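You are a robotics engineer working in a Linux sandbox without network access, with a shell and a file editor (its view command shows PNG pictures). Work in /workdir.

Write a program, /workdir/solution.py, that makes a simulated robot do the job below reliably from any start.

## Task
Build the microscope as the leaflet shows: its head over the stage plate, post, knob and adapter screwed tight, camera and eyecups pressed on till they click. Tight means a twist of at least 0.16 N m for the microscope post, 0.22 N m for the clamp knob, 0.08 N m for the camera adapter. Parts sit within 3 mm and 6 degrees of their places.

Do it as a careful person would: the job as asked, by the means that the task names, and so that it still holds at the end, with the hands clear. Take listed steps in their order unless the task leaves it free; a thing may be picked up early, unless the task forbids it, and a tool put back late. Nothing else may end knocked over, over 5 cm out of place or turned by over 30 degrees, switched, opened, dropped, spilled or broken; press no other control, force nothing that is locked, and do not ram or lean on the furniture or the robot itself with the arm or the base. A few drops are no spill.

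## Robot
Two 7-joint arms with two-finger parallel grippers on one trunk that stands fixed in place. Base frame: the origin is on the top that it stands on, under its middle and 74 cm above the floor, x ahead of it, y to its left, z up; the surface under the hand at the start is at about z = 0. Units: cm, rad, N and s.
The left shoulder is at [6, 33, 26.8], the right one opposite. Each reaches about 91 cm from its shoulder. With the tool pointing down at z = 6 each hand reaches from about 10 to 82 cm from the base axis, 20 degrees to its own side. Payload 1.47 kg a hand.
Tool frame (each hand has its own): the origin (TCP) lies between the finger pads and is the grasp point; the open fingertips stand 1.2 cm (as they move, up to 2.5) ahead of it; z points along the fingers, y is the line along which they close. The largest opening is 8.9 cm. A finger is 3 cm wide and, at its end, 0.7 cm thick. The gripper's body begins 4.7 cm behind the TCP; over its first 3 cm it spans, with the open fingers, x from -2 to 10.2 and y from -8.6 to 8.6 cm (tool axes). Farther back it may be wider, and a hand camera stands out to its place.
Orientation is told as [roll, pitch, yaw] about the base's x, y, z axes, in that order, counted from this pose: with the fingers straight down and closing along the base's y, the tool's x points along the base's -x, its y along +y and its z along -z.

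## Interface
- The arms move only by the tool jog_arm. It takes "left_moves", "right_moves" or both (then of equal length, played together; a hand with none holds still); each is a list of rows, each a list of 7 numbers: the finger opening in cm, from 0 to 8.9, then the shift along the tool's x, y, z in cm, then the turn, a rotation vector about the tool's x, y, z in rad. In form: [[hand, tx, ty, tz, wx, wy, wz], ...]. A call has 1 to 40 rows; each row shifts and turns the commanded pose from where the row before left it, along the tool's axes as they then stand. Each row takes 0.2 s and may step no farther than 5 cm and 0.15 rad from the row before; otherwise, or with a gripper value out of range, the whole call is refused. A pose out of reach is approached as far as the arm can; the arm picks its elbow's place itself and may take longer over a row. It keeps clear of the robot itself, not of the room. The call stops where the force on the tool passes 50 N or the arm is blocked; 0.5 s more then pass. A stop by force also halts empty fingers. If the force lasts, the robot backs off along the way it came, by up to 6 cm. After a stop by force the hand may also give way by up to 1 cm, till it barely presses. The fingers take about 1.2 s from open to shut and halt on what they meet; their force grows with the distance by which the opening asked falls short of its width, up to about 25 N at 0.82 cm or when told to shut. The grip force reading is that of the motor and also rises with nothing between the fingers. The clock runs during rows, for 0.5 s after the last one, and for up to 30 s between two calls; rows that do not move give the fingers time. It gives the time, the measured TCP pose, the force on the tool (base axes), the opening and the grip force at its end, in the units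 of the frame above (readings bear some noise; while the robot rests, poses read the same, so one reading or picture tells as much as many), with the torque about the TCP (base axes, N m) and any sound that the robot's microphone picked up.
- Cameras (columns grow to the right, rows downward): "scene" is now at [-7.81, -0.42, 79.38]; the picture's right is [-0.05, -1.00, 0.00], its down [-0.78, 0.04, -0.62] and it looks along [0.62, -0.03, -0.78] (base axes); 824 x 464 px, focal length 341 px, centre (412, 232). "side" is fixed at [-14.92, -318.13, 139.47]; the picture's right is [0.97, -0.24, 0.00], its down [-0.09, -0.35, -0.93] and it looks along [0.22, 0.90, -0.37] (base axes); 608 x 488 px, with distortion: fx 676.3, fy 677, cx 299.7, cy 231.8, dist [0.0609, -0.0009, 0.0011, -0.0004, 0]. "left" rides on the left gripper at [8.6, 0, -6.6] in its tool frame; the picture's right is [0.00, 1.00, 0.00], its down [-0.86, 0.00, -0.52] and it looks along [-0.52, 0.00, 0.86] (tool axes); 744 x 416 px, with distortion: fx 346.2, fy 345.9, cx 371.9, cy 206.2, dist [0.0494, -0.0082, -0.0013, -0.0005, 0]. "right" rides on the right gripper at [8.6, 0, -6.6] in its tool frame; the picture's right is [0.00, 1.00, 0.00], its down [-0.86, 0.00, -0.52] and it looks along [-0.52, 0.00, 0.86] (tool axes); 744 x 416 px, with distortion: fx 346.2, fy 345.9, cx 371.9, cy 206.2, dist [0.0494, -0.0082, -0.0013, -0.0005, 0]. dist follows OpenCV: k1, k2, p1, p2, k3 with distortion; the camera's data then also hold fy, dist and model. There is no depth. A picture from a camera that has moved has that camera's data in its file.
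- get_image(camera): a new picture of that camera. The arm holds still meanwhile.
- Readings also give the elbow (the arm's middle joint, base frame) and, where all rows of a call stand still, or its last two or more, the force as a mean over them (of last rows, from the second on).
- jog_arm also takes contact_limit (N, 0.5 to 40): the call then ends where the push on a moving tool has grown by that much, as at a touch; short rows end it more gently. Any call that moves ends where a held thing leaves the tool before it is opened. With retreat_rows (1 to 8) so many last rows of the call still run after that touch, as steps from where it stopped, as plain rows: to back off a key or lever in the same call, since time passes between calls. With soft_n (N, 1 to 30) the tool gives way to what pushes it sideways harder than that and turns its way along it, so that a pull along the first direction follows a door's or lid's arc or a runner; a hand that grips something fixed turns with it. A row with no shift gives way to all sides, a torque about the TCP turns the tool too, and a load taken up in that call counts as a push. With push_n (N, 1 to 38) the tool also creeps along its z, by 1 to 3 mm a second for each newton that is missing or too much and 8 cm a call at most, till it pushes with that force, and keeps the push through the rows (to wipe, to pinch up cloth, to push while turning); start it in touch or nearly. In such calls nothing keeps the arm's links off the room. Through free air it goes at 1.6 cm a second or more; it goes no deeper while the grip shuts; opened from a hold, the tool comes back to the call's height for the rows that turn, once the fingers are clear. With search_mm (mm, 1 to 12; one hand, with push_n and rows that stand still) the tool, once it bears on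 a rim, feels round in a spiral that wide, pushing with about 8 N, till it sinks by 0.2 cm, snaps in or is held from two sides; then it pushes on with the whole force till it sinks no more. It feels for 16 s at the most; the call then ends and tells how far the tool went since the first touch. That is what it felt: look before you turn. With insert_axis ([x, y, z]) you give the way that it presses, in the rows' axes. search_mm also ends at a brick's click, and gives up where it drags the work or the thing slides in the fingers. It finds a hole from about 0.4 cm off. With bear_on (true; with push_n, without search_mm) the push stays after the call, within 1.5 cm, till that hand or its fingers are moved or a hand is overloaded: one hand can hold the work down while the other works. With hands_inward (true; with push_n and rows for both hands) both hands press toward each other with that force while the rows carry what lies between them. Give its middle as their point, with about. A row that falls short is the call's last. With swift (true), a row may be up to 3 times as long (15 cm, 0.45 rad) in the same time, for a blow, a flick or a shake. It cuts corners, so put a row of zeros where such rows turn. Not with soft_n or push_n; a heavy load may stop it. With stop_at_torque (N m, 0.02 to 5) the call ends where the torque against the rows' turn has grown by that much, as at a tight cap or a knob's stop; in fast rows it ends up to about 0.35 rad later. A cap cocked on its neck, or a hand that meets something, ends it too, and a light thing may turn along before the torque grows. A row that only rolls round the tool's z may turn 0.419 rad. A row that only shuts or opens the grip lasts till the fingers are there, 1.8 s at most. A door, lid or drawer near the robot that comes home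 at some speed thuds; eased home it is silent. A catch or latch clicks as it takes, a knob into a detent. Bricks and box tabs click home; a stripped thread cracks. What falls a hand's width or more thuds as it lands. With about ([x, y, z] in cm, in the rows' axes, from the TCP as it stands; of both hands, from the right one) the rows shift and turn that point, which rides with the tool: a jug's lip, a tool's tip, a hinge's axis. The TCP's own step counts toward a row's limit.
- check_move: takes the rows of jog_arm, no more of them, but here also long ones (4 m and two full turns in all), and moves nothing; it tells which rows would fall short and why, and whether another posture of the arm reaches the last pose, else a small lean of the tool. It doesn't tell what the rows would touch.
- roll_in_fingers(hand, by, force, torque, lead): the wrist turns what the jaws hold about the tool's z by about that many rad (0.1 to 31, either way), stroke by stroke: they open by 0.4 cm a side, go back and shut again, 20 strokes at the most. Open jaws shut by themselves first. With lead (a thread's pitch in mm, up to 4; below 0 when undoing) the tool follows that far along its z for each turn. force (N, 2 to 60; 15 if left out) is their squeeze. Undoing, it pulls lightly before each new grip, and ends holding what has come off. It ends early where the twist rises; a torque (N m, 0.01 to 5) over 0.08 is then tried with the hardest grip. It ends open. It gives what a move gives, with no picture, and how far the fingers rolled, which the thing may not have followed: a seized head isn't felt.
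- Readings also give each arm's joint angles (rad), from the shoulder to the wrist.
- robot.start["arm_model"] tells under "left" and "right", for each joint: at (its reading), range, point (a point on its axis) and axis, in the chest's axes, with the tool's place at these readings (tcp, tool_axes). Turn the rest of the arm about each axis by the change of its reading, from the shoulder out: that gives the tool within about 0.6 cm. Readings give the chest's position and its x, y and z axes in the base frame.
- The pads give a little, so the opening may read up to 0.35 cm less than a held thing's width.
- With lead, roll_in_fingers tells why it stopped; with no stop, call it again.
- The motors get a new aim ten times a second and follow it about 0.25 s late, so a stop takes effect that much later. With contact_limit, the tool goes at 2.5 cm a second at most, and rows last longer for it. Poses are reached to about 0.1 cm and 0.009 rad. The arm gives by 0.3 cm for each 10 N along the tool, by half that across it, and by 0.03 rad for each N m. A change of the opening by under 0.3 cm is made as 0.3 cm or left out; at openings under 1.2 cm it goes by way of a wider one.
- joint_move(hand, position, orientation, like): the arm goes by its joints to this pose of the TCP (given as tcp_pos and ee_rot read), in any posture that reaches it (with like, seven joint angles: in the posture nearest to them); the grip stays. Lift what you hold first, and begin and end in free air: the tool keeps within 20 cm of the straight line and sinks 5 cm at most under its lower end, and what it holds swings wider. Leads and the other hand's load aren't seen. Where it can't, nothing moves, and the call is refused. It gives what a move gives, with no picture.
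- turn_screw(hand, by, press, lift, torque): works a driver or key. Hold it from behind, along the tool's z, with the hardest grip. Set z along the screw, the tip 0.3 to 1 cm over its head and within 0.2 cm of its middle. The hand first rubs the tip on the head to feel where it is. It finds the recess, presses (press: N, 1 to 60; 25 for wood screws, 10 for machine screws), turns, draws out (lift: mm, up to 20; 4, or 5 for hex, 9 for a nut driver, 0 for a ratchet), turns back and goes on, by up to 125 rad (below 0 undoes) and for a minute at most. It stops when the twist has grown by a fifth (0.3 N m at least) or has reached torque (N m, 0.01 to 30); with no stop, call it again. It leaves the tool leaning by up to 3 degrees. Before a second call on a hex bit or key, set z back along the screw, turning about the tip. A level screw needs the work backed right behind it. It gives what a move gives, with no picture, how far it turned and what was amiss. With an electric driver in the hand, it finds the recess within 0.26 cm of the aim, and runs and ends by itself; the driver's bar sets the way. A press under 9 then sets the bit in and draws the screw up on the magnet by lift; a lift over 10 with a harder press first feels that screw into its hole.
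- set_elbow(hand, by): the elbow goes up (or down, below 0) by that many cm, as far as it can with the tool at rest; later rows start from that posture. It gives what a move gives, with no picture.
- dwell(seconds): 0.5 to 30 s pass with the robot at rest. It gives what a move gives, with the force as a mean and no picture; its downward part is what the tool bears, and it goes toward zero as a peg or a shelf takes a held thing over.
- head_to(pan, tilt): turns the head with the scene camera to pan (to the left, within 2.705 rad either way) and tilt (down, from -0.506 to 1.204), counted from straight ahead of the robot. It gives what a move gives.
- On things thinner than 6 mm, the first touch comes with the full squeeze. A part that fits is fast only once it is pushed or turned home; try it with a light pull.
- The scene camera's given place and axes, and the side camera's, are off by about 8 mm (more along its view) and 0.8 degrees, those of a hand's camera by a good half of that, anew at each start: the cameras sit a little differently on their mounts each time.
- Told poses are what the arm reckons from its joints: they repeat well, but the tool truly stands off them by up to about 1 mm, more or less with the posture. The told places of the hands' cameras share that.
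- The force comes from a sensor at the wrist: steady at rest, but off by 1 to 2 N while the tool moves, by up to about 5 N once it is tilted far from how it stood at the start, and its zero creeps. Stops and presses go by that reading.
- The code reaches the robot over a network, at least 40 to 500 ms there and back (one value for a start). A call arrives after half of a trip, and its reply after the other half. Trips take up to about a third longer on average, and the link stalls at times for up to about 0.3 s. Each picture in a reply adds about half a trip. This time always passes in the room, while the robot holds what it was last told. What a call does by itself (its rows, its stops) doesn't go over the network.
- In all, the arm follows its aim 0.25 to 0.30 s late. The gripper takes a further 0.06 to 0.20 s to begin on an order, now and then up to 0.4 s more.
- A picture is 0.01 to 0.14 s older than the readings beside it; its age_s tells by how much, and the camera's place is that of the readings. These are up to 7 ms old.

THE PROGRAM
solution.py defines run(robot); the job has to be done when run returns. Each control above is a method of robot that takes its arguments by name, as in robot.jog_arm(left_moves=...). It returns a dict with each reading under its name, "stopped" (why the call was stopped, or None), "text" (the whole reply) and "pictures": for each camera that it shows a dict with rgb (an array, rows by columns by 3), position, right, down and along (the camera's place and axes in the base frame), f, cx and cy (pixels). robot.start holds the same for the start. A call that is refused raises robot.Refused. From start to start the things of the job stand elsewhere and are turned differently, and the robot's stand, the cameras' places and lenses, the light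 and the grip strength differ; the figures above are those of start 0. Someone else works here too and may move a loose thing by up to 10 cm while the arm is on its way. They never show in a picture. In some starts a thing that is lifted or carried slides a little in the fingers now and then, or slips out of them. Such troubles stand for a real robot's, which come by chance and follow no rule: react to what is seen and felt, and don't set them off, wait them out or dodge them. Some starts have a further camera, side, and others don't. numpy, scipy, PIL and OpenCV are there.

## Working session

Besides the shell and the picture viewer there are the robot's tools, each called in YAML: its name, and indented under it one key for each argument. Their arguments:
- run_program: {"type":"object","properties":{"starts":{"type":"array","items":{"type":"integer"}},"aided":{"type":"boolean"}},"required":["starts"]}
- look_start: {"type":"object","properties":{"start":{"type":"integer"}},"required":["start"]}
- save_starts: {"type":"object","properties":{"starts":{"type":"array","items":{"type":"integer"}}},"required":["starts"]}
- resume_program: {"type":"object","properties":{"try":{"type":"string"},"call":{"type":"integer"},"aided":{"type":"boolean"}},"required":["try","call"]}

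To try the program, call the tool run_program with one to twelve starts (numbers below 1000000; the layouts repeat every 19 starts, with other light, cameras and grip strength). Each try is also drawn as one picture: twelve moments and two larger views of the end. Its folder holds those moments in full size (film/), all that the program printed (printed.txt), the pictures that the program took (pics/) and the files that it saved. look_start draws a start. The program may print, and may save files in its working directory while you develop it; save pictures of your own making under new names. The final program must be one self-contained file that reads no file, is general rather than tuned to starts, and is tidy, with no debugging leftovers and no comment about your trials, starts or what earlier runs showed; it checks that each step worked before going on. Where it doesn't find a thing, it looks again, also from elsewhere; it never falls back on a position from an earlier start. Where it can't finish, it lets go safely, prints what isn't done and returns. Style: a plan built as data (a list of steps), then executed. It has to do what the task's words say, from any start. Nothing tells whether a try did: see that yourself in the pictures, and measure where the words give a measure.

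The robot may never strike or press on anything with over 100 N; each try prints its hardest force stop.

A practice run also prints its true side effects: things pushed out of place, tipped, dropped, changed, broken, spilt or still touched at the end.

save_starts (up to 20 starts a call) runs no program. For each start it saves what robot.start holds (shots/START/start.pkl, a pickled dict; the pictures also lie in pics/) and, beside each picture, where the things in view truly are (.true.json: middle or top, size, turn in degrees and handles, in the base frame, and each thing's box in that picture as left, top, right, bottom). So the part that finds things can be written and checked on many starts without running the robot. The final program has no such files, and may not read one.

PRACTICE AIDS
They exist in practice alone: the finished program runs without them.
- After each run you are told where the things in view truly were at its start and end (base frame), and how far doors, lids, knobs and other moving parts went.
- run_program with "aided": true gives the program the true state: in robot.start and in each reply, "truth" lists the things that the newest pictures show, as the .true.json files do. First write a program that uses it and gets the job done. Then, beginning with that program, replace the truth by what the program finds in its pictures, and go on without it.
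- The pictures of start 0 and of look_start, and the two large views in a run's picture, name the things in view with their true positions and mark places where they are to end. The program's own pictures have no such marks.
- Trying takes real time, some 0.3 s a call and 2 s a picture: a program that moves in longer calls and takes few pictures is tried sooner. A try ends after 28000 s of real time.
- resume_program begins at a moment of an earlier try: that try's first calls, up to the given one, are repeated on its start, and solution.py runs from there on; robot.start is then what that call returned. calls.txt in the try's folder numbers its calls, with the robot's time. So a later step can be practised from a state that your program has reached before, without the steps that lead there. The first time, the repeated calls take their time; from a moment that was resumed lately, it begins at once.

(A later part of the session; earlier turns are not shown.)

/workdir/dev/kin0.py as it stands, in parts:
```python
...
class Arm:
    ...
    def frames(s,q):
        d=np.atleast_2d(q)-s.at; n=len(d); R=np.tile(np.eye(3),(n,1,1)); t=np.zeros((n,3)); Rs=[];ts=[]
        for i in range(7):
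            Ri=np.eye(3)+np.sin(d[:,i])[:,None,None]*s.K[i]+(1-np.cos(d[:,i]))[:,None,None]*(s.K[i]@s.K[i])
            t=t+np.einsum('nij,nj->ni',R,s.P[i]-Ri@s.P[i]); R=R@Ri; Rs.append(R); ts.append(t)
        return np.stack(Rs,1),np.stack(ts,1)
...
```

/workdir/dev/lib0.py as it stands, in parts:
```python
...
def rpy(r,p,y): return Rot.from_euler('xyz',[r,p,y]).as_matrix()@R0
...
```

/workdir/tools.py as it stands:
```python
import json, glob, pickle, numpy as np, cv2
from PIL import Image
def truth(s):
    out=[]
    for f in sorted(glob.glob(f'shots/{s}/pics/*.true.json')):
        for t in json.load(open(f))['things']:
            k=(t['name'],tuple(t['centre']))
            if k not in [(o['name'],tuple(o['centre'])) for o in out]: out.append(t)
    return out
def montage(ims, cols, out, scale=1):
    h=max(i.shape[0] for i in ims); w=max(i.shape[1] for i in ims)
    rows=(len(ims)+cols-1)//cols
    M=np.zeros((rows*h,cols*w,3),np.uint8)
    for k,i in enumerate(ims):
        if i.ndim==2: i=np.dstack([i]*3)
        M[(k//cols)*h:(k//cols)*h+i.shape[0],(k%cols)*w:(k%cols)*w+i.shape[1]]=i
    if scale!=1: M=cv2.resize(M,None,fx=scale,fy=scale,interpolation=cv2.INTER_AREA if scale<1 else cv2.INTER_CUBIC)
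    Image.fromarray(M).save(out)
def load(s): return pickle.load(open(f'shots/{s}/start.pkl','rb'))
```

View /workdir/pics/m1.png

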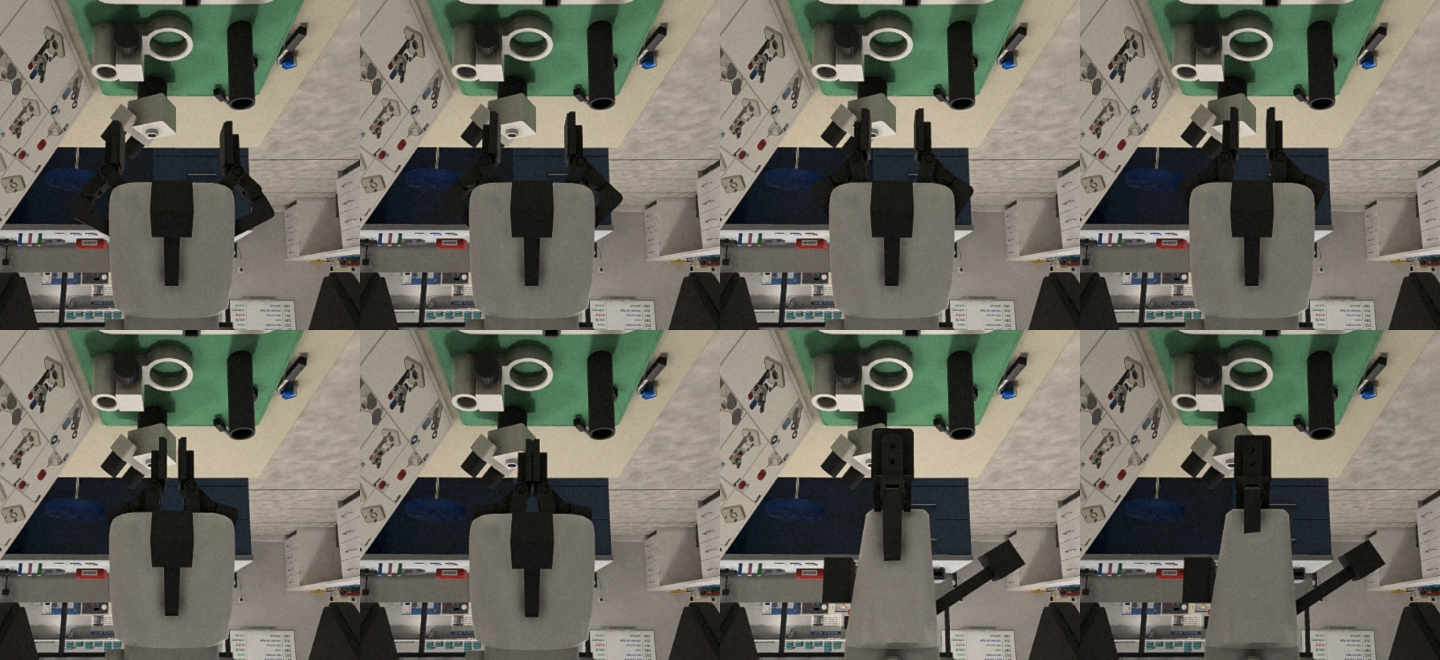

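```bash
cd /workdir
cat > dev/cam0.py <<'EOF'
import numpy as np, cv2
class Cam:
    def __init__(s,p):
        s.o=np.array(p['position'],float); M=np.array([p['right'],p['down'],p['along']],float).T
        u,_,v=np.linalg.svd(M); s.R=u@v
        s.f=np.array([p['f'],p.get('fy',p['f'])]); s.c=np.array([p['cx'],p['cy']]); s.d=np.array(p.get('dist',[0]*5),float); s.rgb=p.get('rgb')
    def proj(s,P):
        X=(np.asarray(P,float)-s.o)@s.R; x=X[...,0]/X[...,2]; y=X[...,1]/X[...,2]; r=x*x+y*y; k1,k2,p1,p2,k3=s.d
        g=1+r*(k1+r*(k2+r*k3))
        return np.stack([x*g+2*p1*x*y+p2*(r+2*x*x),y*g+p1*(r+2*y*y)+2*p2*x*y],-1)*s.f+s.c
    def ray(s,uv):
        K=np.array([[s.f[0],0,s.c[0]],[0,s.f[1],s.c[1]],[0,0,1]])
        n=cv2.undistortPoints(np.array(uv,float).reshape(-1,1,2),K,s.d).reshape(-1,2)
        d=np.c_[n,np.ones(len(n))]@s.R.T; return d/np.linalg.norm(d,axis=1)[:,None]
    def plane(s,uv,z,ax=2):
        d=s.ray(uv); return s.o+d*((z-s.o[ax])/d[:,ax])[:,None]
def tri(*obs):
    A=np.zeros((3,3));b=np.zeros(3)
    for c,uv in obs:
        d=c.ray(uv)[0]; M=np.eye(3)-np.outer(d,d); A+=M; b+=M@c.o
    X=np.linalg.solve(A,b); return X,[np.round(c.proj(X)-uv,1).tolist() for c,uv in obs]
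EOF
python3 -c "
from tools import *
L=pickle.load(open('runs/004_start0/log.pkl','rb'))
montage([load(s)['pictures']['scene']['rgb'][:,:412] for s in (0,1,2,9)]+[cv2.resize(load(s)['pictures']['side']['rgb'][90:322,130:336],None,fx=2,fy=2,interpolation=cv2.INTER_CUBIC) for s in (0,1,2,9)],4,'pics/m1.png')
"
```

```text
(no output)
```

View /workdir/pics/m1.png

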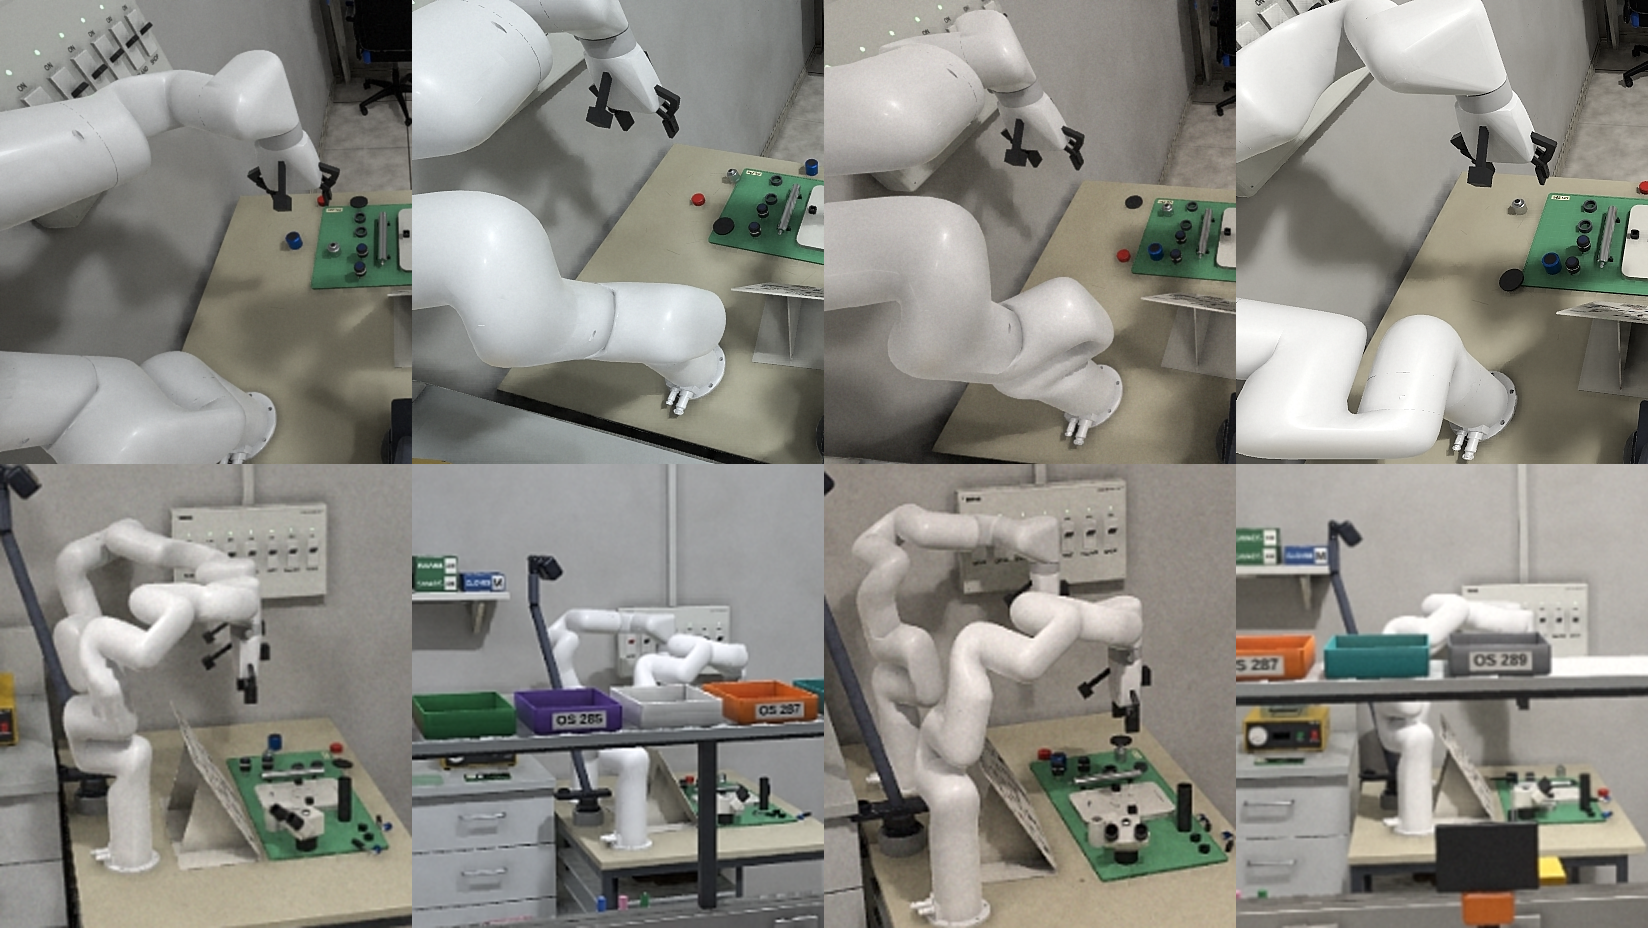

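```bash
cd /workdir; python3 -c "
from tools import *
import sys; sys.path.insert(0,'dev')
from cam0 import *
np.set_printoptions(precision=2,suppress=True)
d=load(0); S=Cam(d['pictures']['scene']); D=Cam(d['pictures']['side'])
X,e=tri((S,(171,62)),(D,(293,155.5))); print(X,e)
print(D.plane([(216.5,112),(293,110.5),(216.5,157)],X[1],1))
print('table0',S.plane([(240,197),(183,349)],0), S.plane([(335,80),(322,165)],-74))
for s,pts in ((1,[(259,145),(88,392)]),(2,[(282,182),(111,452)]),(9,[(234,173),(136,335)])):
    print(s,Cam(load(s)['pictures']['scene']).plane(pts,0))
L=pickle.load(open('runs/004_start0/log.pkl','rb'))
exec(open('dev/lib0.py').read())
def toolcam(l,h='right'):
    c=Cam(l['pic']); R=rpy(*l['state'][h+'_ee_rot']); p=np.array(l['state'][h+'_tcp_pos'])
    c.o=R.T@(c.o-p); c.R=R.T@c.R; return c
# orthographic-like rectification of gripper pictures onto the tool's planes
def rect(l,ax):
    c=toolcam(l); u,v=np.meshgrid(np.arange(-13,13,0.04),np.arange(-20,4,0.04)[::-1])
    P=np.zeros(u.shape+(3,)); P[...,ax]=u; P[...,2]=v; uv=c.proj(P).astype(np.float32)
    im=cv2.remap(c.rgb,uv[...,0],uv[...,1],cv2.INTER_CUBIC); im=(255*(im/255.)**0.55).astype(np.uint8)
    for k in range(-12,13,2): cv2.line(im,(int((k+13)*25),0),(int((k+13)*25),600),(255,255,0) if k==0 else (255,90,90),1); cv2.putText(im,str(k),(int((k+13)*25)+2,595),0,0.4,(0,0,255))
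    for k in range(-18,4,2): cv2.line(im,(0,int((4-k)*25)),(650,int((4-k)*25)),(255,255,0) if k==0 else (255,90,90),1); cv2.putText(im,str(k),(2,int((4-k)*25)-2),0,0.4,(0,0,255))
    print(c.o); return im
montage([rect(L[34],1),rect(L[38],1),rect(L[44],1),rect(L[47],0)],2,'pics/m1.png')
"
```

```text
[72.51 49.65 40.45] [[6.1, 11.3], [1.1, -4.1]]
[[29.16 49.65 65.13]
 [71.98 49.65 63.96]
 [27.98 49.65 40.02]]
table0 [[72.34 51.05  0.  ]
 [23.01 51.5   0.  ]] [[288.97  52.43 -74.  ]
 [174.8   51.26 -74.  ]]
1 [[73.56 74.15  0.  ]
 [-6.98 71.86  0.  ]]
2 [[71.59 53.52  0.  ]
 [-8.13 61.93  0.  ]]
9 [[66.25 58.09  0.  ]
 [17.68 61.73  0.  ]]
[ 29.46   0.16 -12.09]
[ 29.46   0.17 -12.06]
[ 29.44   0.16 -11.97]
[  0.25 -29.36 -12.19]
```

View /workdir/pics/m1.png

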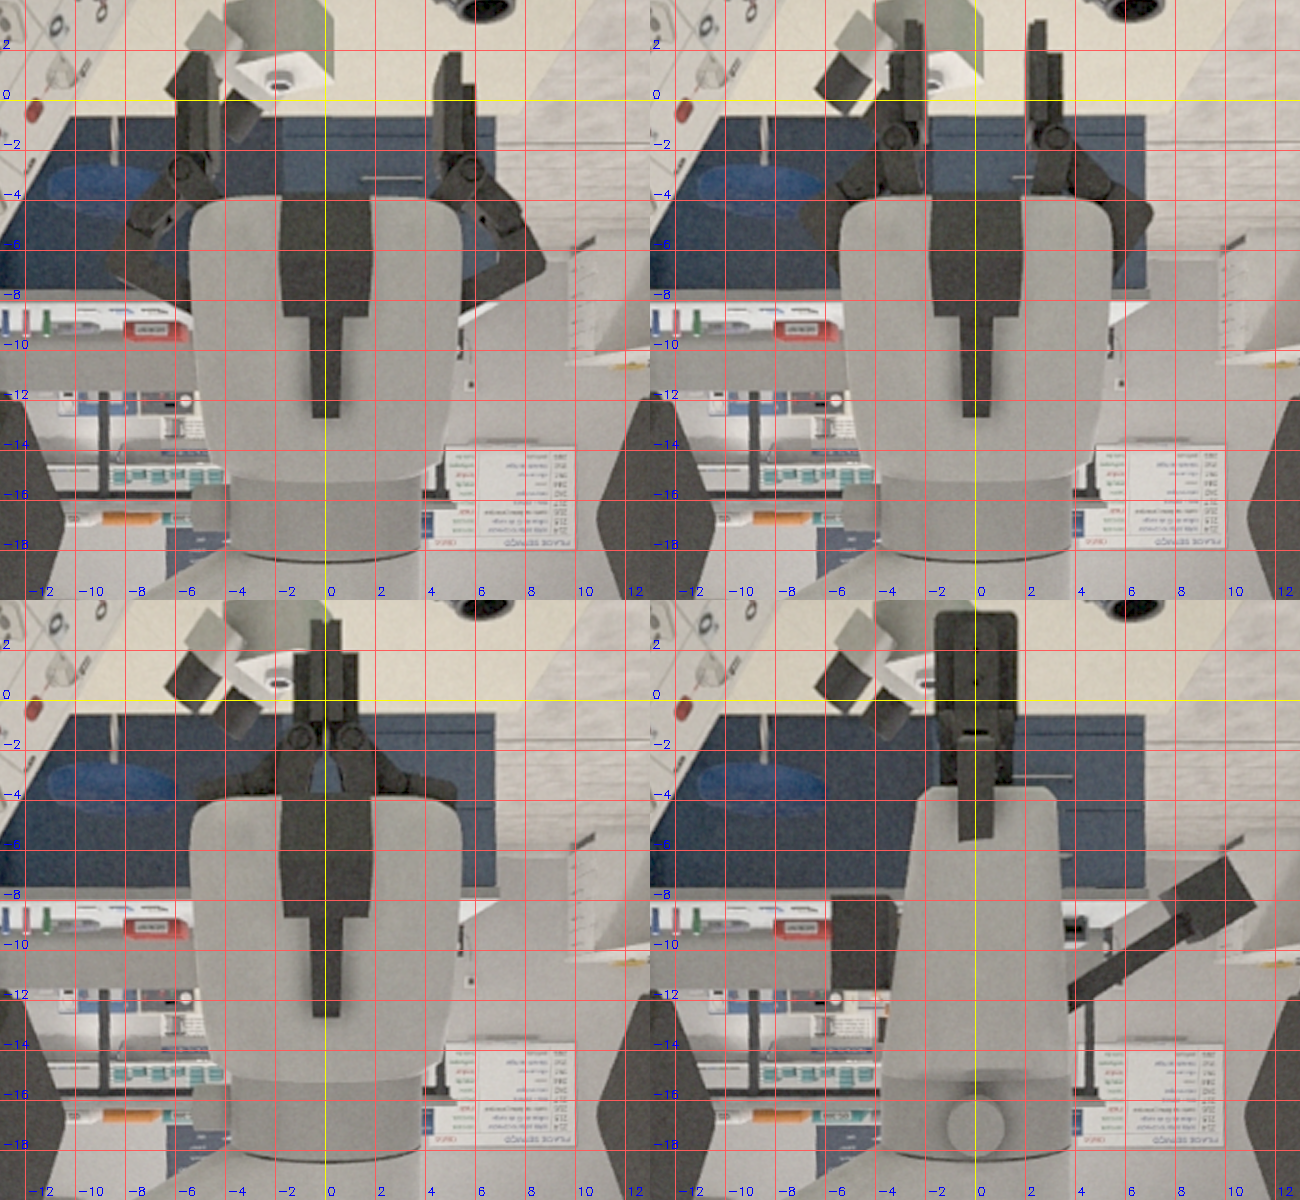

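```bash
cd /workdir
cat > dev/armfit.py <<'EOF'
import sys; sys.path.insert(0,'dev'); sys.path.insert(0,'.')
from tools import *
from cam0 import *
exec(open('dev/lib0.py').read()); exec(open('dev/kin0.py').read())
L=pickle.load(open('runs/004_start0/log.pkl','rb')); st=load(0)
def balls(a):
    P,A=a.P,a.A; s=a.side
    # directions along the links, the same for both arms
    up=(P[2]-P[1])/np.linalg.norm(P[2]-P[1]); f=A[4]*np.sign(A[4]@(P[4]-P[3])); z=a.R[:,2]
    out=[]
    def cap(link,p,q,r,n): out.extend((link,p+(q-p)*t,r) for t in np.linspace(0,1,n))
    cap(1,P[1],P[1]+A[1]*7,5.5,2); cap(1,P[1]+A[1]*7,P[1]+up*13,5.3,3); cap(2,P[1]+up*13,P[1]+up*21,5,3)
    cap(2,P[3],P[3]+A[3]*3,5.2,2); cap(3,P[3]-A[3]*6,P[4]-f*24,4.8,4); cap(3,P[4]-f*24,P[4]-f*13,4.6,4)
    cap(4,P[4]-f*13,P[4]-f*6+A[5]*5,4.2,3); cap(4,P[4]+A[5]*5,P[4],4.2,3); cap(5,P[4],P[6]-z*9.7,4.4,3); cap(5,P[6]-z*10,P[6]-z*4,4.2,3)
    return out
def draw(pic,state,hs):
    c=Cam(pic); im=c.rgb.copy()
    for h in hs:
        a=Arm(st,h); R,t=a.frames(state[h+'_joint angles'])
        for l,p,r in balls(a):
            X=R[0,l]@p+t[0,l]; z=((X-c.o)@c.R)[2]
            if z>8:
                u=c.proj(X)
                if np.abs(u).max()<2000: cv2.circle(im,(int(u[0]),int(u[1])),int(r*c.f[0]/z),[(255,0,0),(0,160,0),(0,0,255),(255,0,255),(0,180,180),(255,140,0)][l],1)
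    return im
montage([draw(L[48]['pic'],L[48]['state'],['right']),draw(L[49]['pic'],L[49]['state'],['right','left']),draw(st['pictures']['scene'],st,['left','right']),cv2.resize(draw(L[50]['pic'],L[50]['state'],['right','left'])[90:322,80:400],None,fx=2,fy=2)],2,'pics/m1.png')
EOF
python3 dev/armfit.py
```

```text
(no output)
```

View /workdir/pics/m1.png

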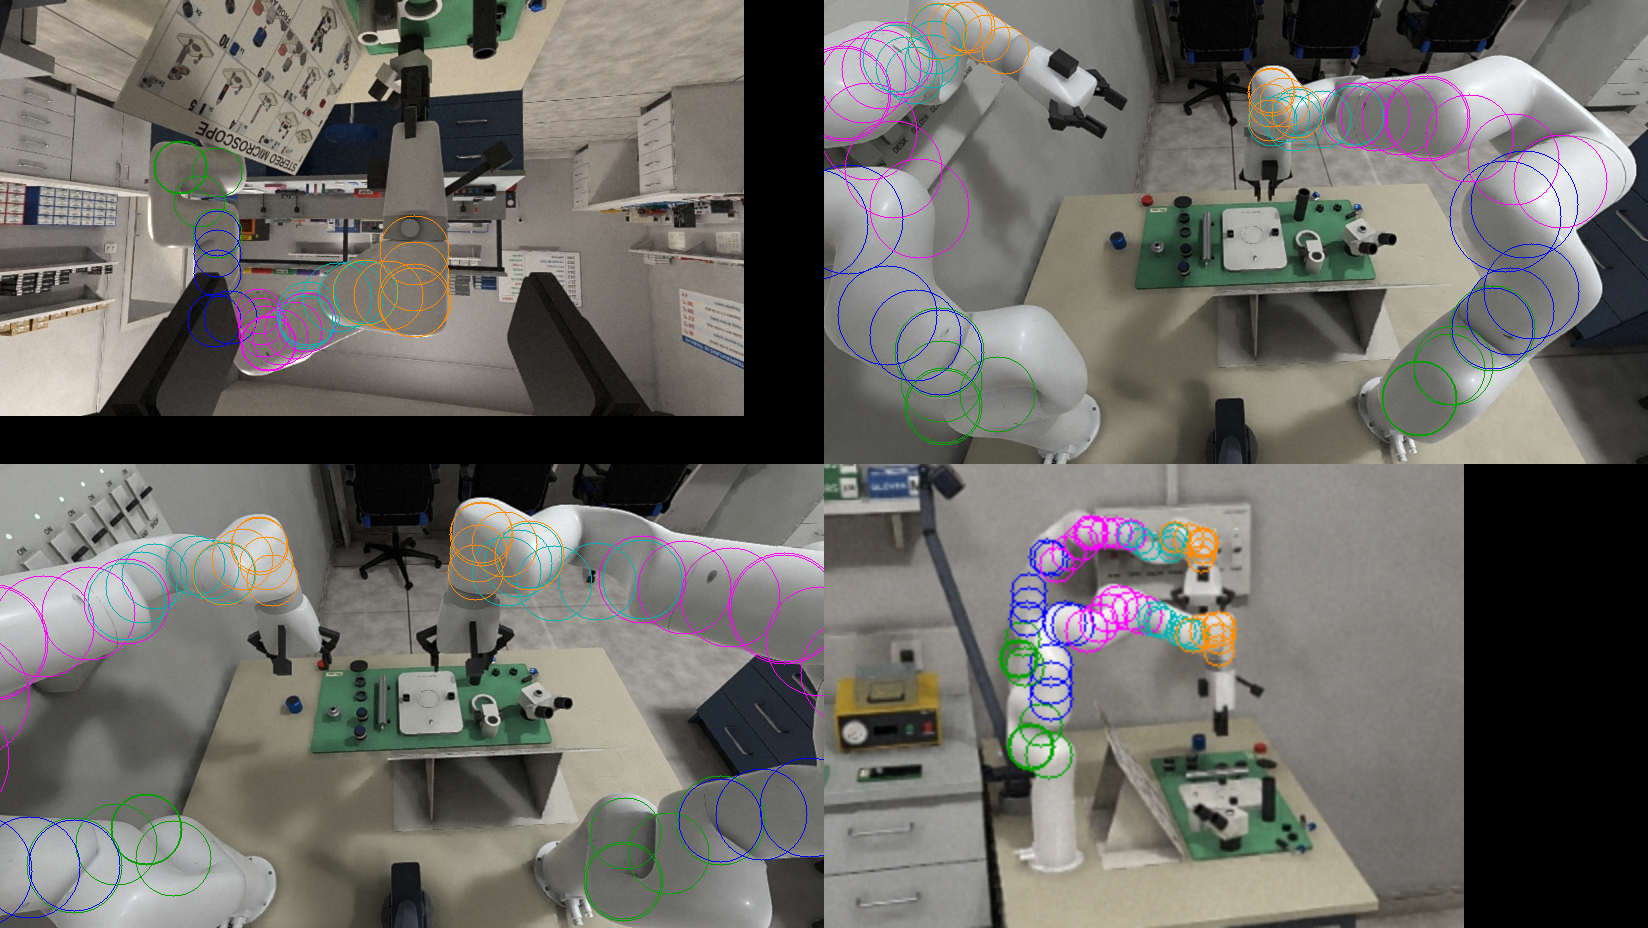

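```bash
cd /workdir; mkdir -p src; cat > src/a_geometry.py <<'EOF'
"""Builds the stereo microscope that the leaflet shows, step by step.

Every part has a solid model. The models are fitted to the edges in the hand cameras' pictures, and the
same solids keep the arms clear of things. Lengths are in cm, angles in rad, poses are 4x4 matrices.
"""
import math
from dataclasses import dataclass, field

import cv2
import numpy as np
from scipy.spatial.transform import Rotation

# ---------------------------------------------------------------- geometry

PI = math.pi
X, Y, Z = np.eye(3)
TOOL_DOWN = np.diag([-1.0, 1.0, -1.0])


def unit(v):
    v = np.asarray(v, float)
    return v / np.maximum(np.linalg.norm(v, axis=-1, keepdims=True), 1e-12)


def spin(vector):
    return Rotation.from_rotvec(vector).as_matrix()


def spin_vector(matrix):
    return Rotation.from_matrix(matrix).as_rotvec()


def angle_between(a, b):
    return math.acos(float(np.clip(unit(a) @ unit(b), -1, 1)))


def wrapped(angle):
    return (angle + PI) % (2 * PI) - PI


def pose(at=(0, 0, 0), axes=None):
    T = np.eye(4)
    T[:3, 3] = at
    if axes is not None:
        T[:3, :3] = axes
    return T


def turned(vector):
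    return pose(axes=spin(vector))


def shifted(T, by):
    return pose(by) @ T


def inverse(T):
    return pose(-T[:3, :3].T @ T[:3, 3], T[:3, :3].T)


def apply(T, points):
    return np.asarray(points, float) @ T[:3, :3].T + T[:3, 3]


def yaw_of(T):
    return math.atan2(T[1, 0], T[0, 0])


def swing(a, b):
    """The shortest turn that takes direction a to direction b."""
    axis = np.cross(a, b)
    if np.linalg.norm(axis) < 1e-9:
        axis = np.cross(a, X if abs(unit(a)[0]) < 0.9 else Y)
    return spin(unit(axis) * angle_between(a, b))


def between(A, B, share):
    turn = spin_vector(A[:3, :3].T @ B[:3, :3])
    return pose(A[:3, 3] + share * (B[:3, 3] - A[:3, 3]), A[:3, :3] @ spin(share * turn))


def gap(A, B):
    """Distance and angle between two poses."""
    return np.linalg.norm(A[:3, 3] - B[:3, 3]), np.linalg.norm(spin_vector(A[:3, :3].T @ B[:3, :3]))


class Solid:
    """A prism along its own z whose section is a rounded rectangle; hollow where it has a wall."""

    def __init__(self, colour, T, half, corner=0.0, wall=0.0):
        self.colour, self.T, self.half, self.corner, self.wall = colour, T, np.array(half, float), corner, wall
        self.back = inverse(T)
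        count = 36 if corner else 4
        angles = np.arange(count) * 2 * PI / count
        self.normals = np.c_[np.cos(angles), np.sin(angles)]
        self.offsets = np.abs(self.normals) @ (self.half[:2] - corner) + corner

    def outline(self, inset=0.0):
        """The section's corners; corner i lies between side i and side i + 1."""
        sides = np.stack([self.normals, np.roll(self.normals, -1, 0)], 1)
        offsets = np.stack([self.offsets, np.roll(self.offsets, -1)], 1) - inset
        return np.linalg.solve(sides, offsets[..., None])[..., 0]

    def distance(self, points):
        p = np.abs(apply(self.back, points))
        q = p[..., :2] - (self.half[:2] - self.corner)
        side = np.linalg.norm(np.maximum(q, 0), axis=-1) + np.minimum(q.max(-1), 0) - self.corner
        if self.wall:
            side = np.maximum(side, -side - self.wall)
        end = p[..., 2] - self.half[2]
        return np.hypot(np.maximum(side, 0), np.maximum(end, 0)) + np.minimum(np.maximum(side, end), 0)

    def hit(self, eye, rays):
        """How far along each ray the solid is met (inf for a miss), and its outward normal there."""
        o, d = apply(self.back, eye), rays @ self.back[:3, :3].T
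        rate = d[:, :2] @ self.normals.T
        rate[np.abs(rate) < 1e-9] = 1e-9
        rise = np.where(np.abs(d[:, 2]) < 1e-9, 1e-9, d[:, 2])
        faces = np.c_[self.normals, np.zeros(len(self.normals))]

        def span(inset):
            t = (self.offsets - inset - self.normals @ o[:2]) / rate
            enter, leave = np.where(rate < 0, t, -np.inf), np.where(rate > 0, t, np.inf)
            return enter.max(1), leave.min(1), faces[enter.argmax(1)], -faces[leave.argmin(1)]

        enter, leave, normal, _ = span(0.0)
        ends = (np.array([[-1.0], [1.0]]) * self.half[2] - o[2]) / rise
        normal = np.where((ends.min(0) > enter)[:, None], -np.sign(rise)[:, None] * Z, normal)
        enter, leave = np.maximum(enter, ends.min(0)), np.minimum(leave, ends.max(0))
        if self.wall:
            bore_enter, bore_leave, _, bore_normal = span(self.wall)
            hollow = (bore_enter < enter) & (enter < bore_leave)
            enter, normal = np.where(hollow, bore_leave, enter), np.where(hollow[:, None], bore_normal, normal)
        return np.where((enter < leave) & (enter > 0), enter, np.inf), normal @ self.T[:3, :3].T

    def edges(self, eye, spacing):
        """Points on the rims, creases and outlines that an eye may see, and the edges' directions."""
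        starts, ends = [], []
        for inset in (0.0, self.wall) if self.wall else (0.0,):
            ring = self.outline(inset)
            for z in (-self.half[2], self.half[2]):
                rim = np.c_[ring, np.full(len(ring), z)]
                starts.append(rim)
                ends.append(np.roll(rim, -1, 0))
        ring = self.outline()
        if self.corner:
            facing = self.normals @ apply(self.back, eye)[:2] > self.offsets
            ring = ring[facing != np.roll(facing, -1)]
        starts.append(np.c_[ring, np.full(len(ring), -self.half[2])])
        ends.append(np.c_[ring, np.full(len(ring), self.half[2])])
        starts, steps = np.vstack(starts), np.vstack(ends) - np.vstack(starts)
        reach = np.r_[0, np.cumsum(np.linalg.norm(steps, axis=1))]
        marks = np.arange(spacing / 2, reach[-1], spacing)
        i = np.searchsorted(reach, marks) - 1
        points = starts[i] + steps[i] * ((marks - reach[i]) / (reach[i + 1] - reach[i]))[:, None]
        return apply(self.T, points), unit(steps[i]) @ self.T[:3, :3].T

    def moved(self, T):
        return Solid(self.colour, T @ self.T, self.half, self.corner, self.wall)


def block(colour, x, y, z, corner=0.0, wall=0.0, T=np.eye(4)):
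    """A solid between the limits x, y and z of the frame T."""
    limits = np.array([x, y, z], float)
    return Solid(colour, T @ pose(limits.mean(1)), (limits[:, 1] - limits[:, 0]) / 2, corner, wall)


def rod(colour, start, end, radius, bore=0.0):
    """A round solid; start and end are points, or heights on the z axis."""
    start, end = (np.array(p, float) if np.ndim(p) else p * Z for p in (start, end))
    half = (radius, radius, np.linalg.norm(end - start) / 2)
    return Solid(colour, pose((start + end) / 2, swing(Z, end - start)), half, radius, radius - bore if bore else 0.0)


def first_hit(solids, eye, rays):
    """Depth, normal and index of the nearest solid along each ray (index -1 for none)."""
    depth, normal, index = np.full(len(rays), np.inf), np.zeros((len(rays), 3)), np.full(len(rays), -1)
    for i, solid in enumerate(solids):
        to = solid.T[:3, 3] - eye
        near = np.flatnonzero(to @ to - (rays @ to) ** 2 <= solid.half @ solid.half)
        if len(near):
            t, n = solid.hit(eye, rays[near])
            nearer = t < depth[near]
            near = near[nearer]
            depth[near], normal[near], index[near] = t[nearer], n[nearer], i
    return depth, normal, index

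EOF
cat > dev/ba.py <<'EOF'
# feature based hand-eye calibration, to measure the parts with
import sys; sys.path.insert(0,'dev'); sys.path.insert(0,'.')
from tools import *
from cam0 import *
from scipy.optimize import least_squares
exec(open('src/a_geometry.py').read())
L=pickle.load(open('runs/004_start0/log.pkl','rb'))
def rect(c,z,x0,x1,y0,y1,k=25):
    u,v=np.meshgrid(np.arange(y1,y0,-1/k),np.arange(x1,x0,-1/k))
    uv=c.proj(np.stack([v,u,np.full(u.shape,z)],-1)).astype(np.float32)
    return cv2.remap(c.rgb,uv[...,0],uv[...,1],cv2.INTER_CUBIC)
if __name__=='__main__':
    ims=[]
    for i in (0,1,3,16):
        im=rect(Cam(L[i]['pic']),2.2,39,64,-18,2)
        for k in range(0,26): cv2.line(im,(0,k*25),(8 if k%5!=4 else 500,k*25),(255,0,0),1)
        for k in range(0,21): cv2.line(im,(k*25,0),(k*25,8 if k%5 else 625),(255,0,0),1)
        ims.append(im)
    montage(ims[:3],3,'pics/m1.png')
EOF
python3 dev/ba.py
```

```text
(no output)
```

View /workdir/pics/m1.png

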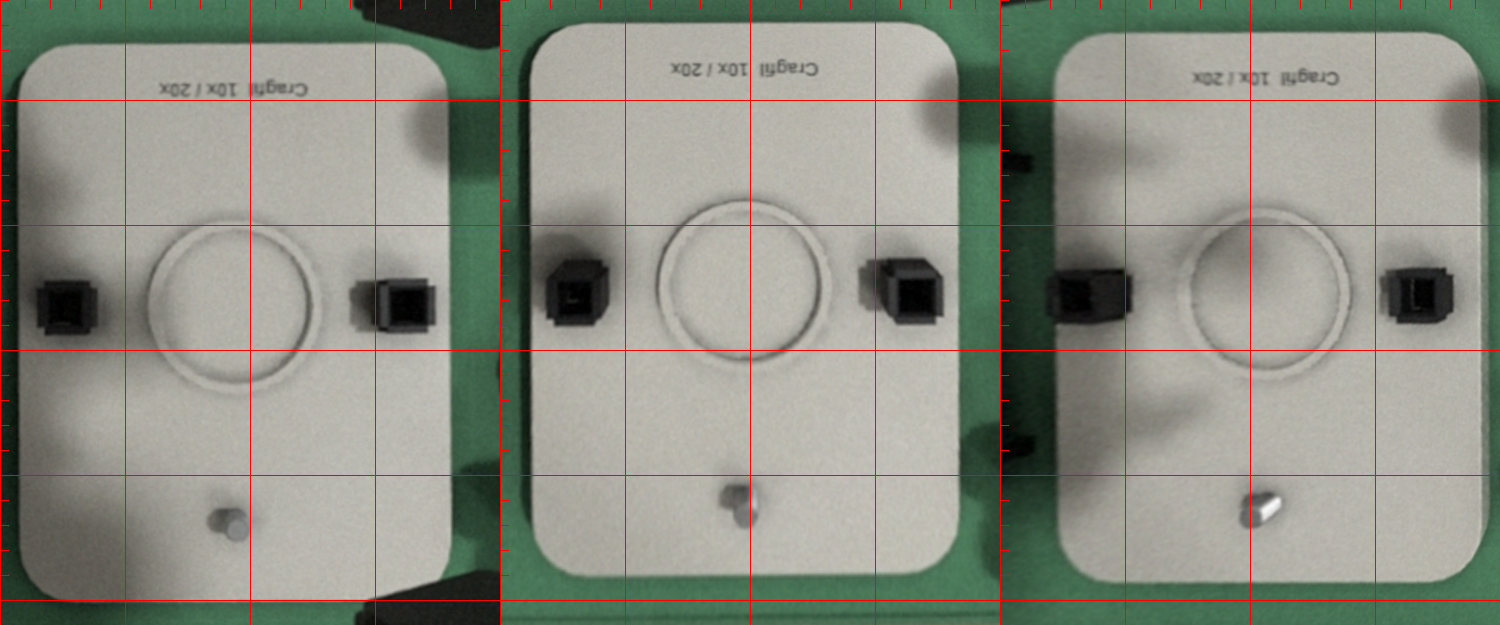

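```bash
cd /workdir; python3 -c "
import sys; sys.path.insert(0,'dev')
from ba import *
np.set_printoptions(precision=3,suppress=True,linewidth=200)
for l in L[0:24:2]+L[34:42]:
    h=l['cam']; c=Cam(l['pic']); st=l['state']
    T=pose(st[h+'_tcp_pos'],Rotation.from_euler('xyz',st[h+'_ee_rot']).as_matrix()@TOOL_DOWN)
    M=inverse(T)@pose(c.o,c.R); print(h,M[:3,3],M[:3,2],M[:3,0],l['pic']['age_s'])
"
```

```text
right [ 8.607 -0.146 -6.571] [-0.517  0.     0.856] [0.001 1.    0.   ] 0.05
right [ 8.735 -0.147 -6.497] [-0.517  0.002  0.856] [ 0.001  1.    -0.002] 0.032
right [ 8.659 -0.166 -6.455] [-0.516 -0.001  0.856] [0.001 1.    0.001] 0.054
right [ 8.467 -0.026 -6.557] [-0.516 -0.001  0.857] [0.001 1.    0.002] 0.05
right [ 8.51  -0.046 -6.523] [-0.516  0.     0.857] [0.002 1.    0.   ] 0.039
right [ 8.693  0.116 -6.579] [-0.518  0.001  0.855] [ 0.001  1.    -0.001] 0.045
right [ 8.798  0.048 -6.569] [-0.519  0.     0.855] [-0.  1. -0.] 0.05
right [ 8.464 -0.003 -6.568] [-0.517 -0.001  0.856] [-0.     1.     0.001] 0.033
left [ 8.64  -0.026 -6.655] [-0.519 -0.001  0.855] [-0.001  1.     0.001] 0.052
left [ 8.585 -0.011 -6.666] [-0.518  0.002  0.855] [ 0.     1.    -0.002] 0.036
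left [ 8.624 -0.041 -6.733] [-0.515 -0.002  0.857] [-0.001  1.     0.002] 0.023
left [ 8.57   0.017 -6.669] [-0.518 -0.     0.856] [-0.  1.  0.] 0.024
left [ 8.615  0.072 -6.688] [-0.517 -0.001  0.856] [-0.001  1.     0.   ] 0.046
right [ 8.653 -0.159 -6.613] [-0.516  0.002  0.857] [ 0.001  1.    -0.002] 0.025
left [ 8.622  0.062 -6.695] [-0.517 -0.001  0.856] [-0.001  1.     0.   ] 0.024
right [ 8.643 -0.145 -6.583] [-0.516 -0.     0.857] [0.001 1.    0.   ] 0.026
left [ 8.623  0.062 -6.681] [-0.517 -0.001  0.856] [-0.001  1.     0.   ] 0.045
right [ 8.643 -0.145 -6.583] [-0.516 -0.     0.857] [0.001 1.    0.   ] 0.034
left [ 8.622  0.062 -6.695] [-0.517 -0.001  0.856] [-0.001  1.     0.   ] 0.053
right [ 8.643 -0.145 -6.583] [-0.516 -0.     0.857] [0.001 1.    0.   ] 0.028
```

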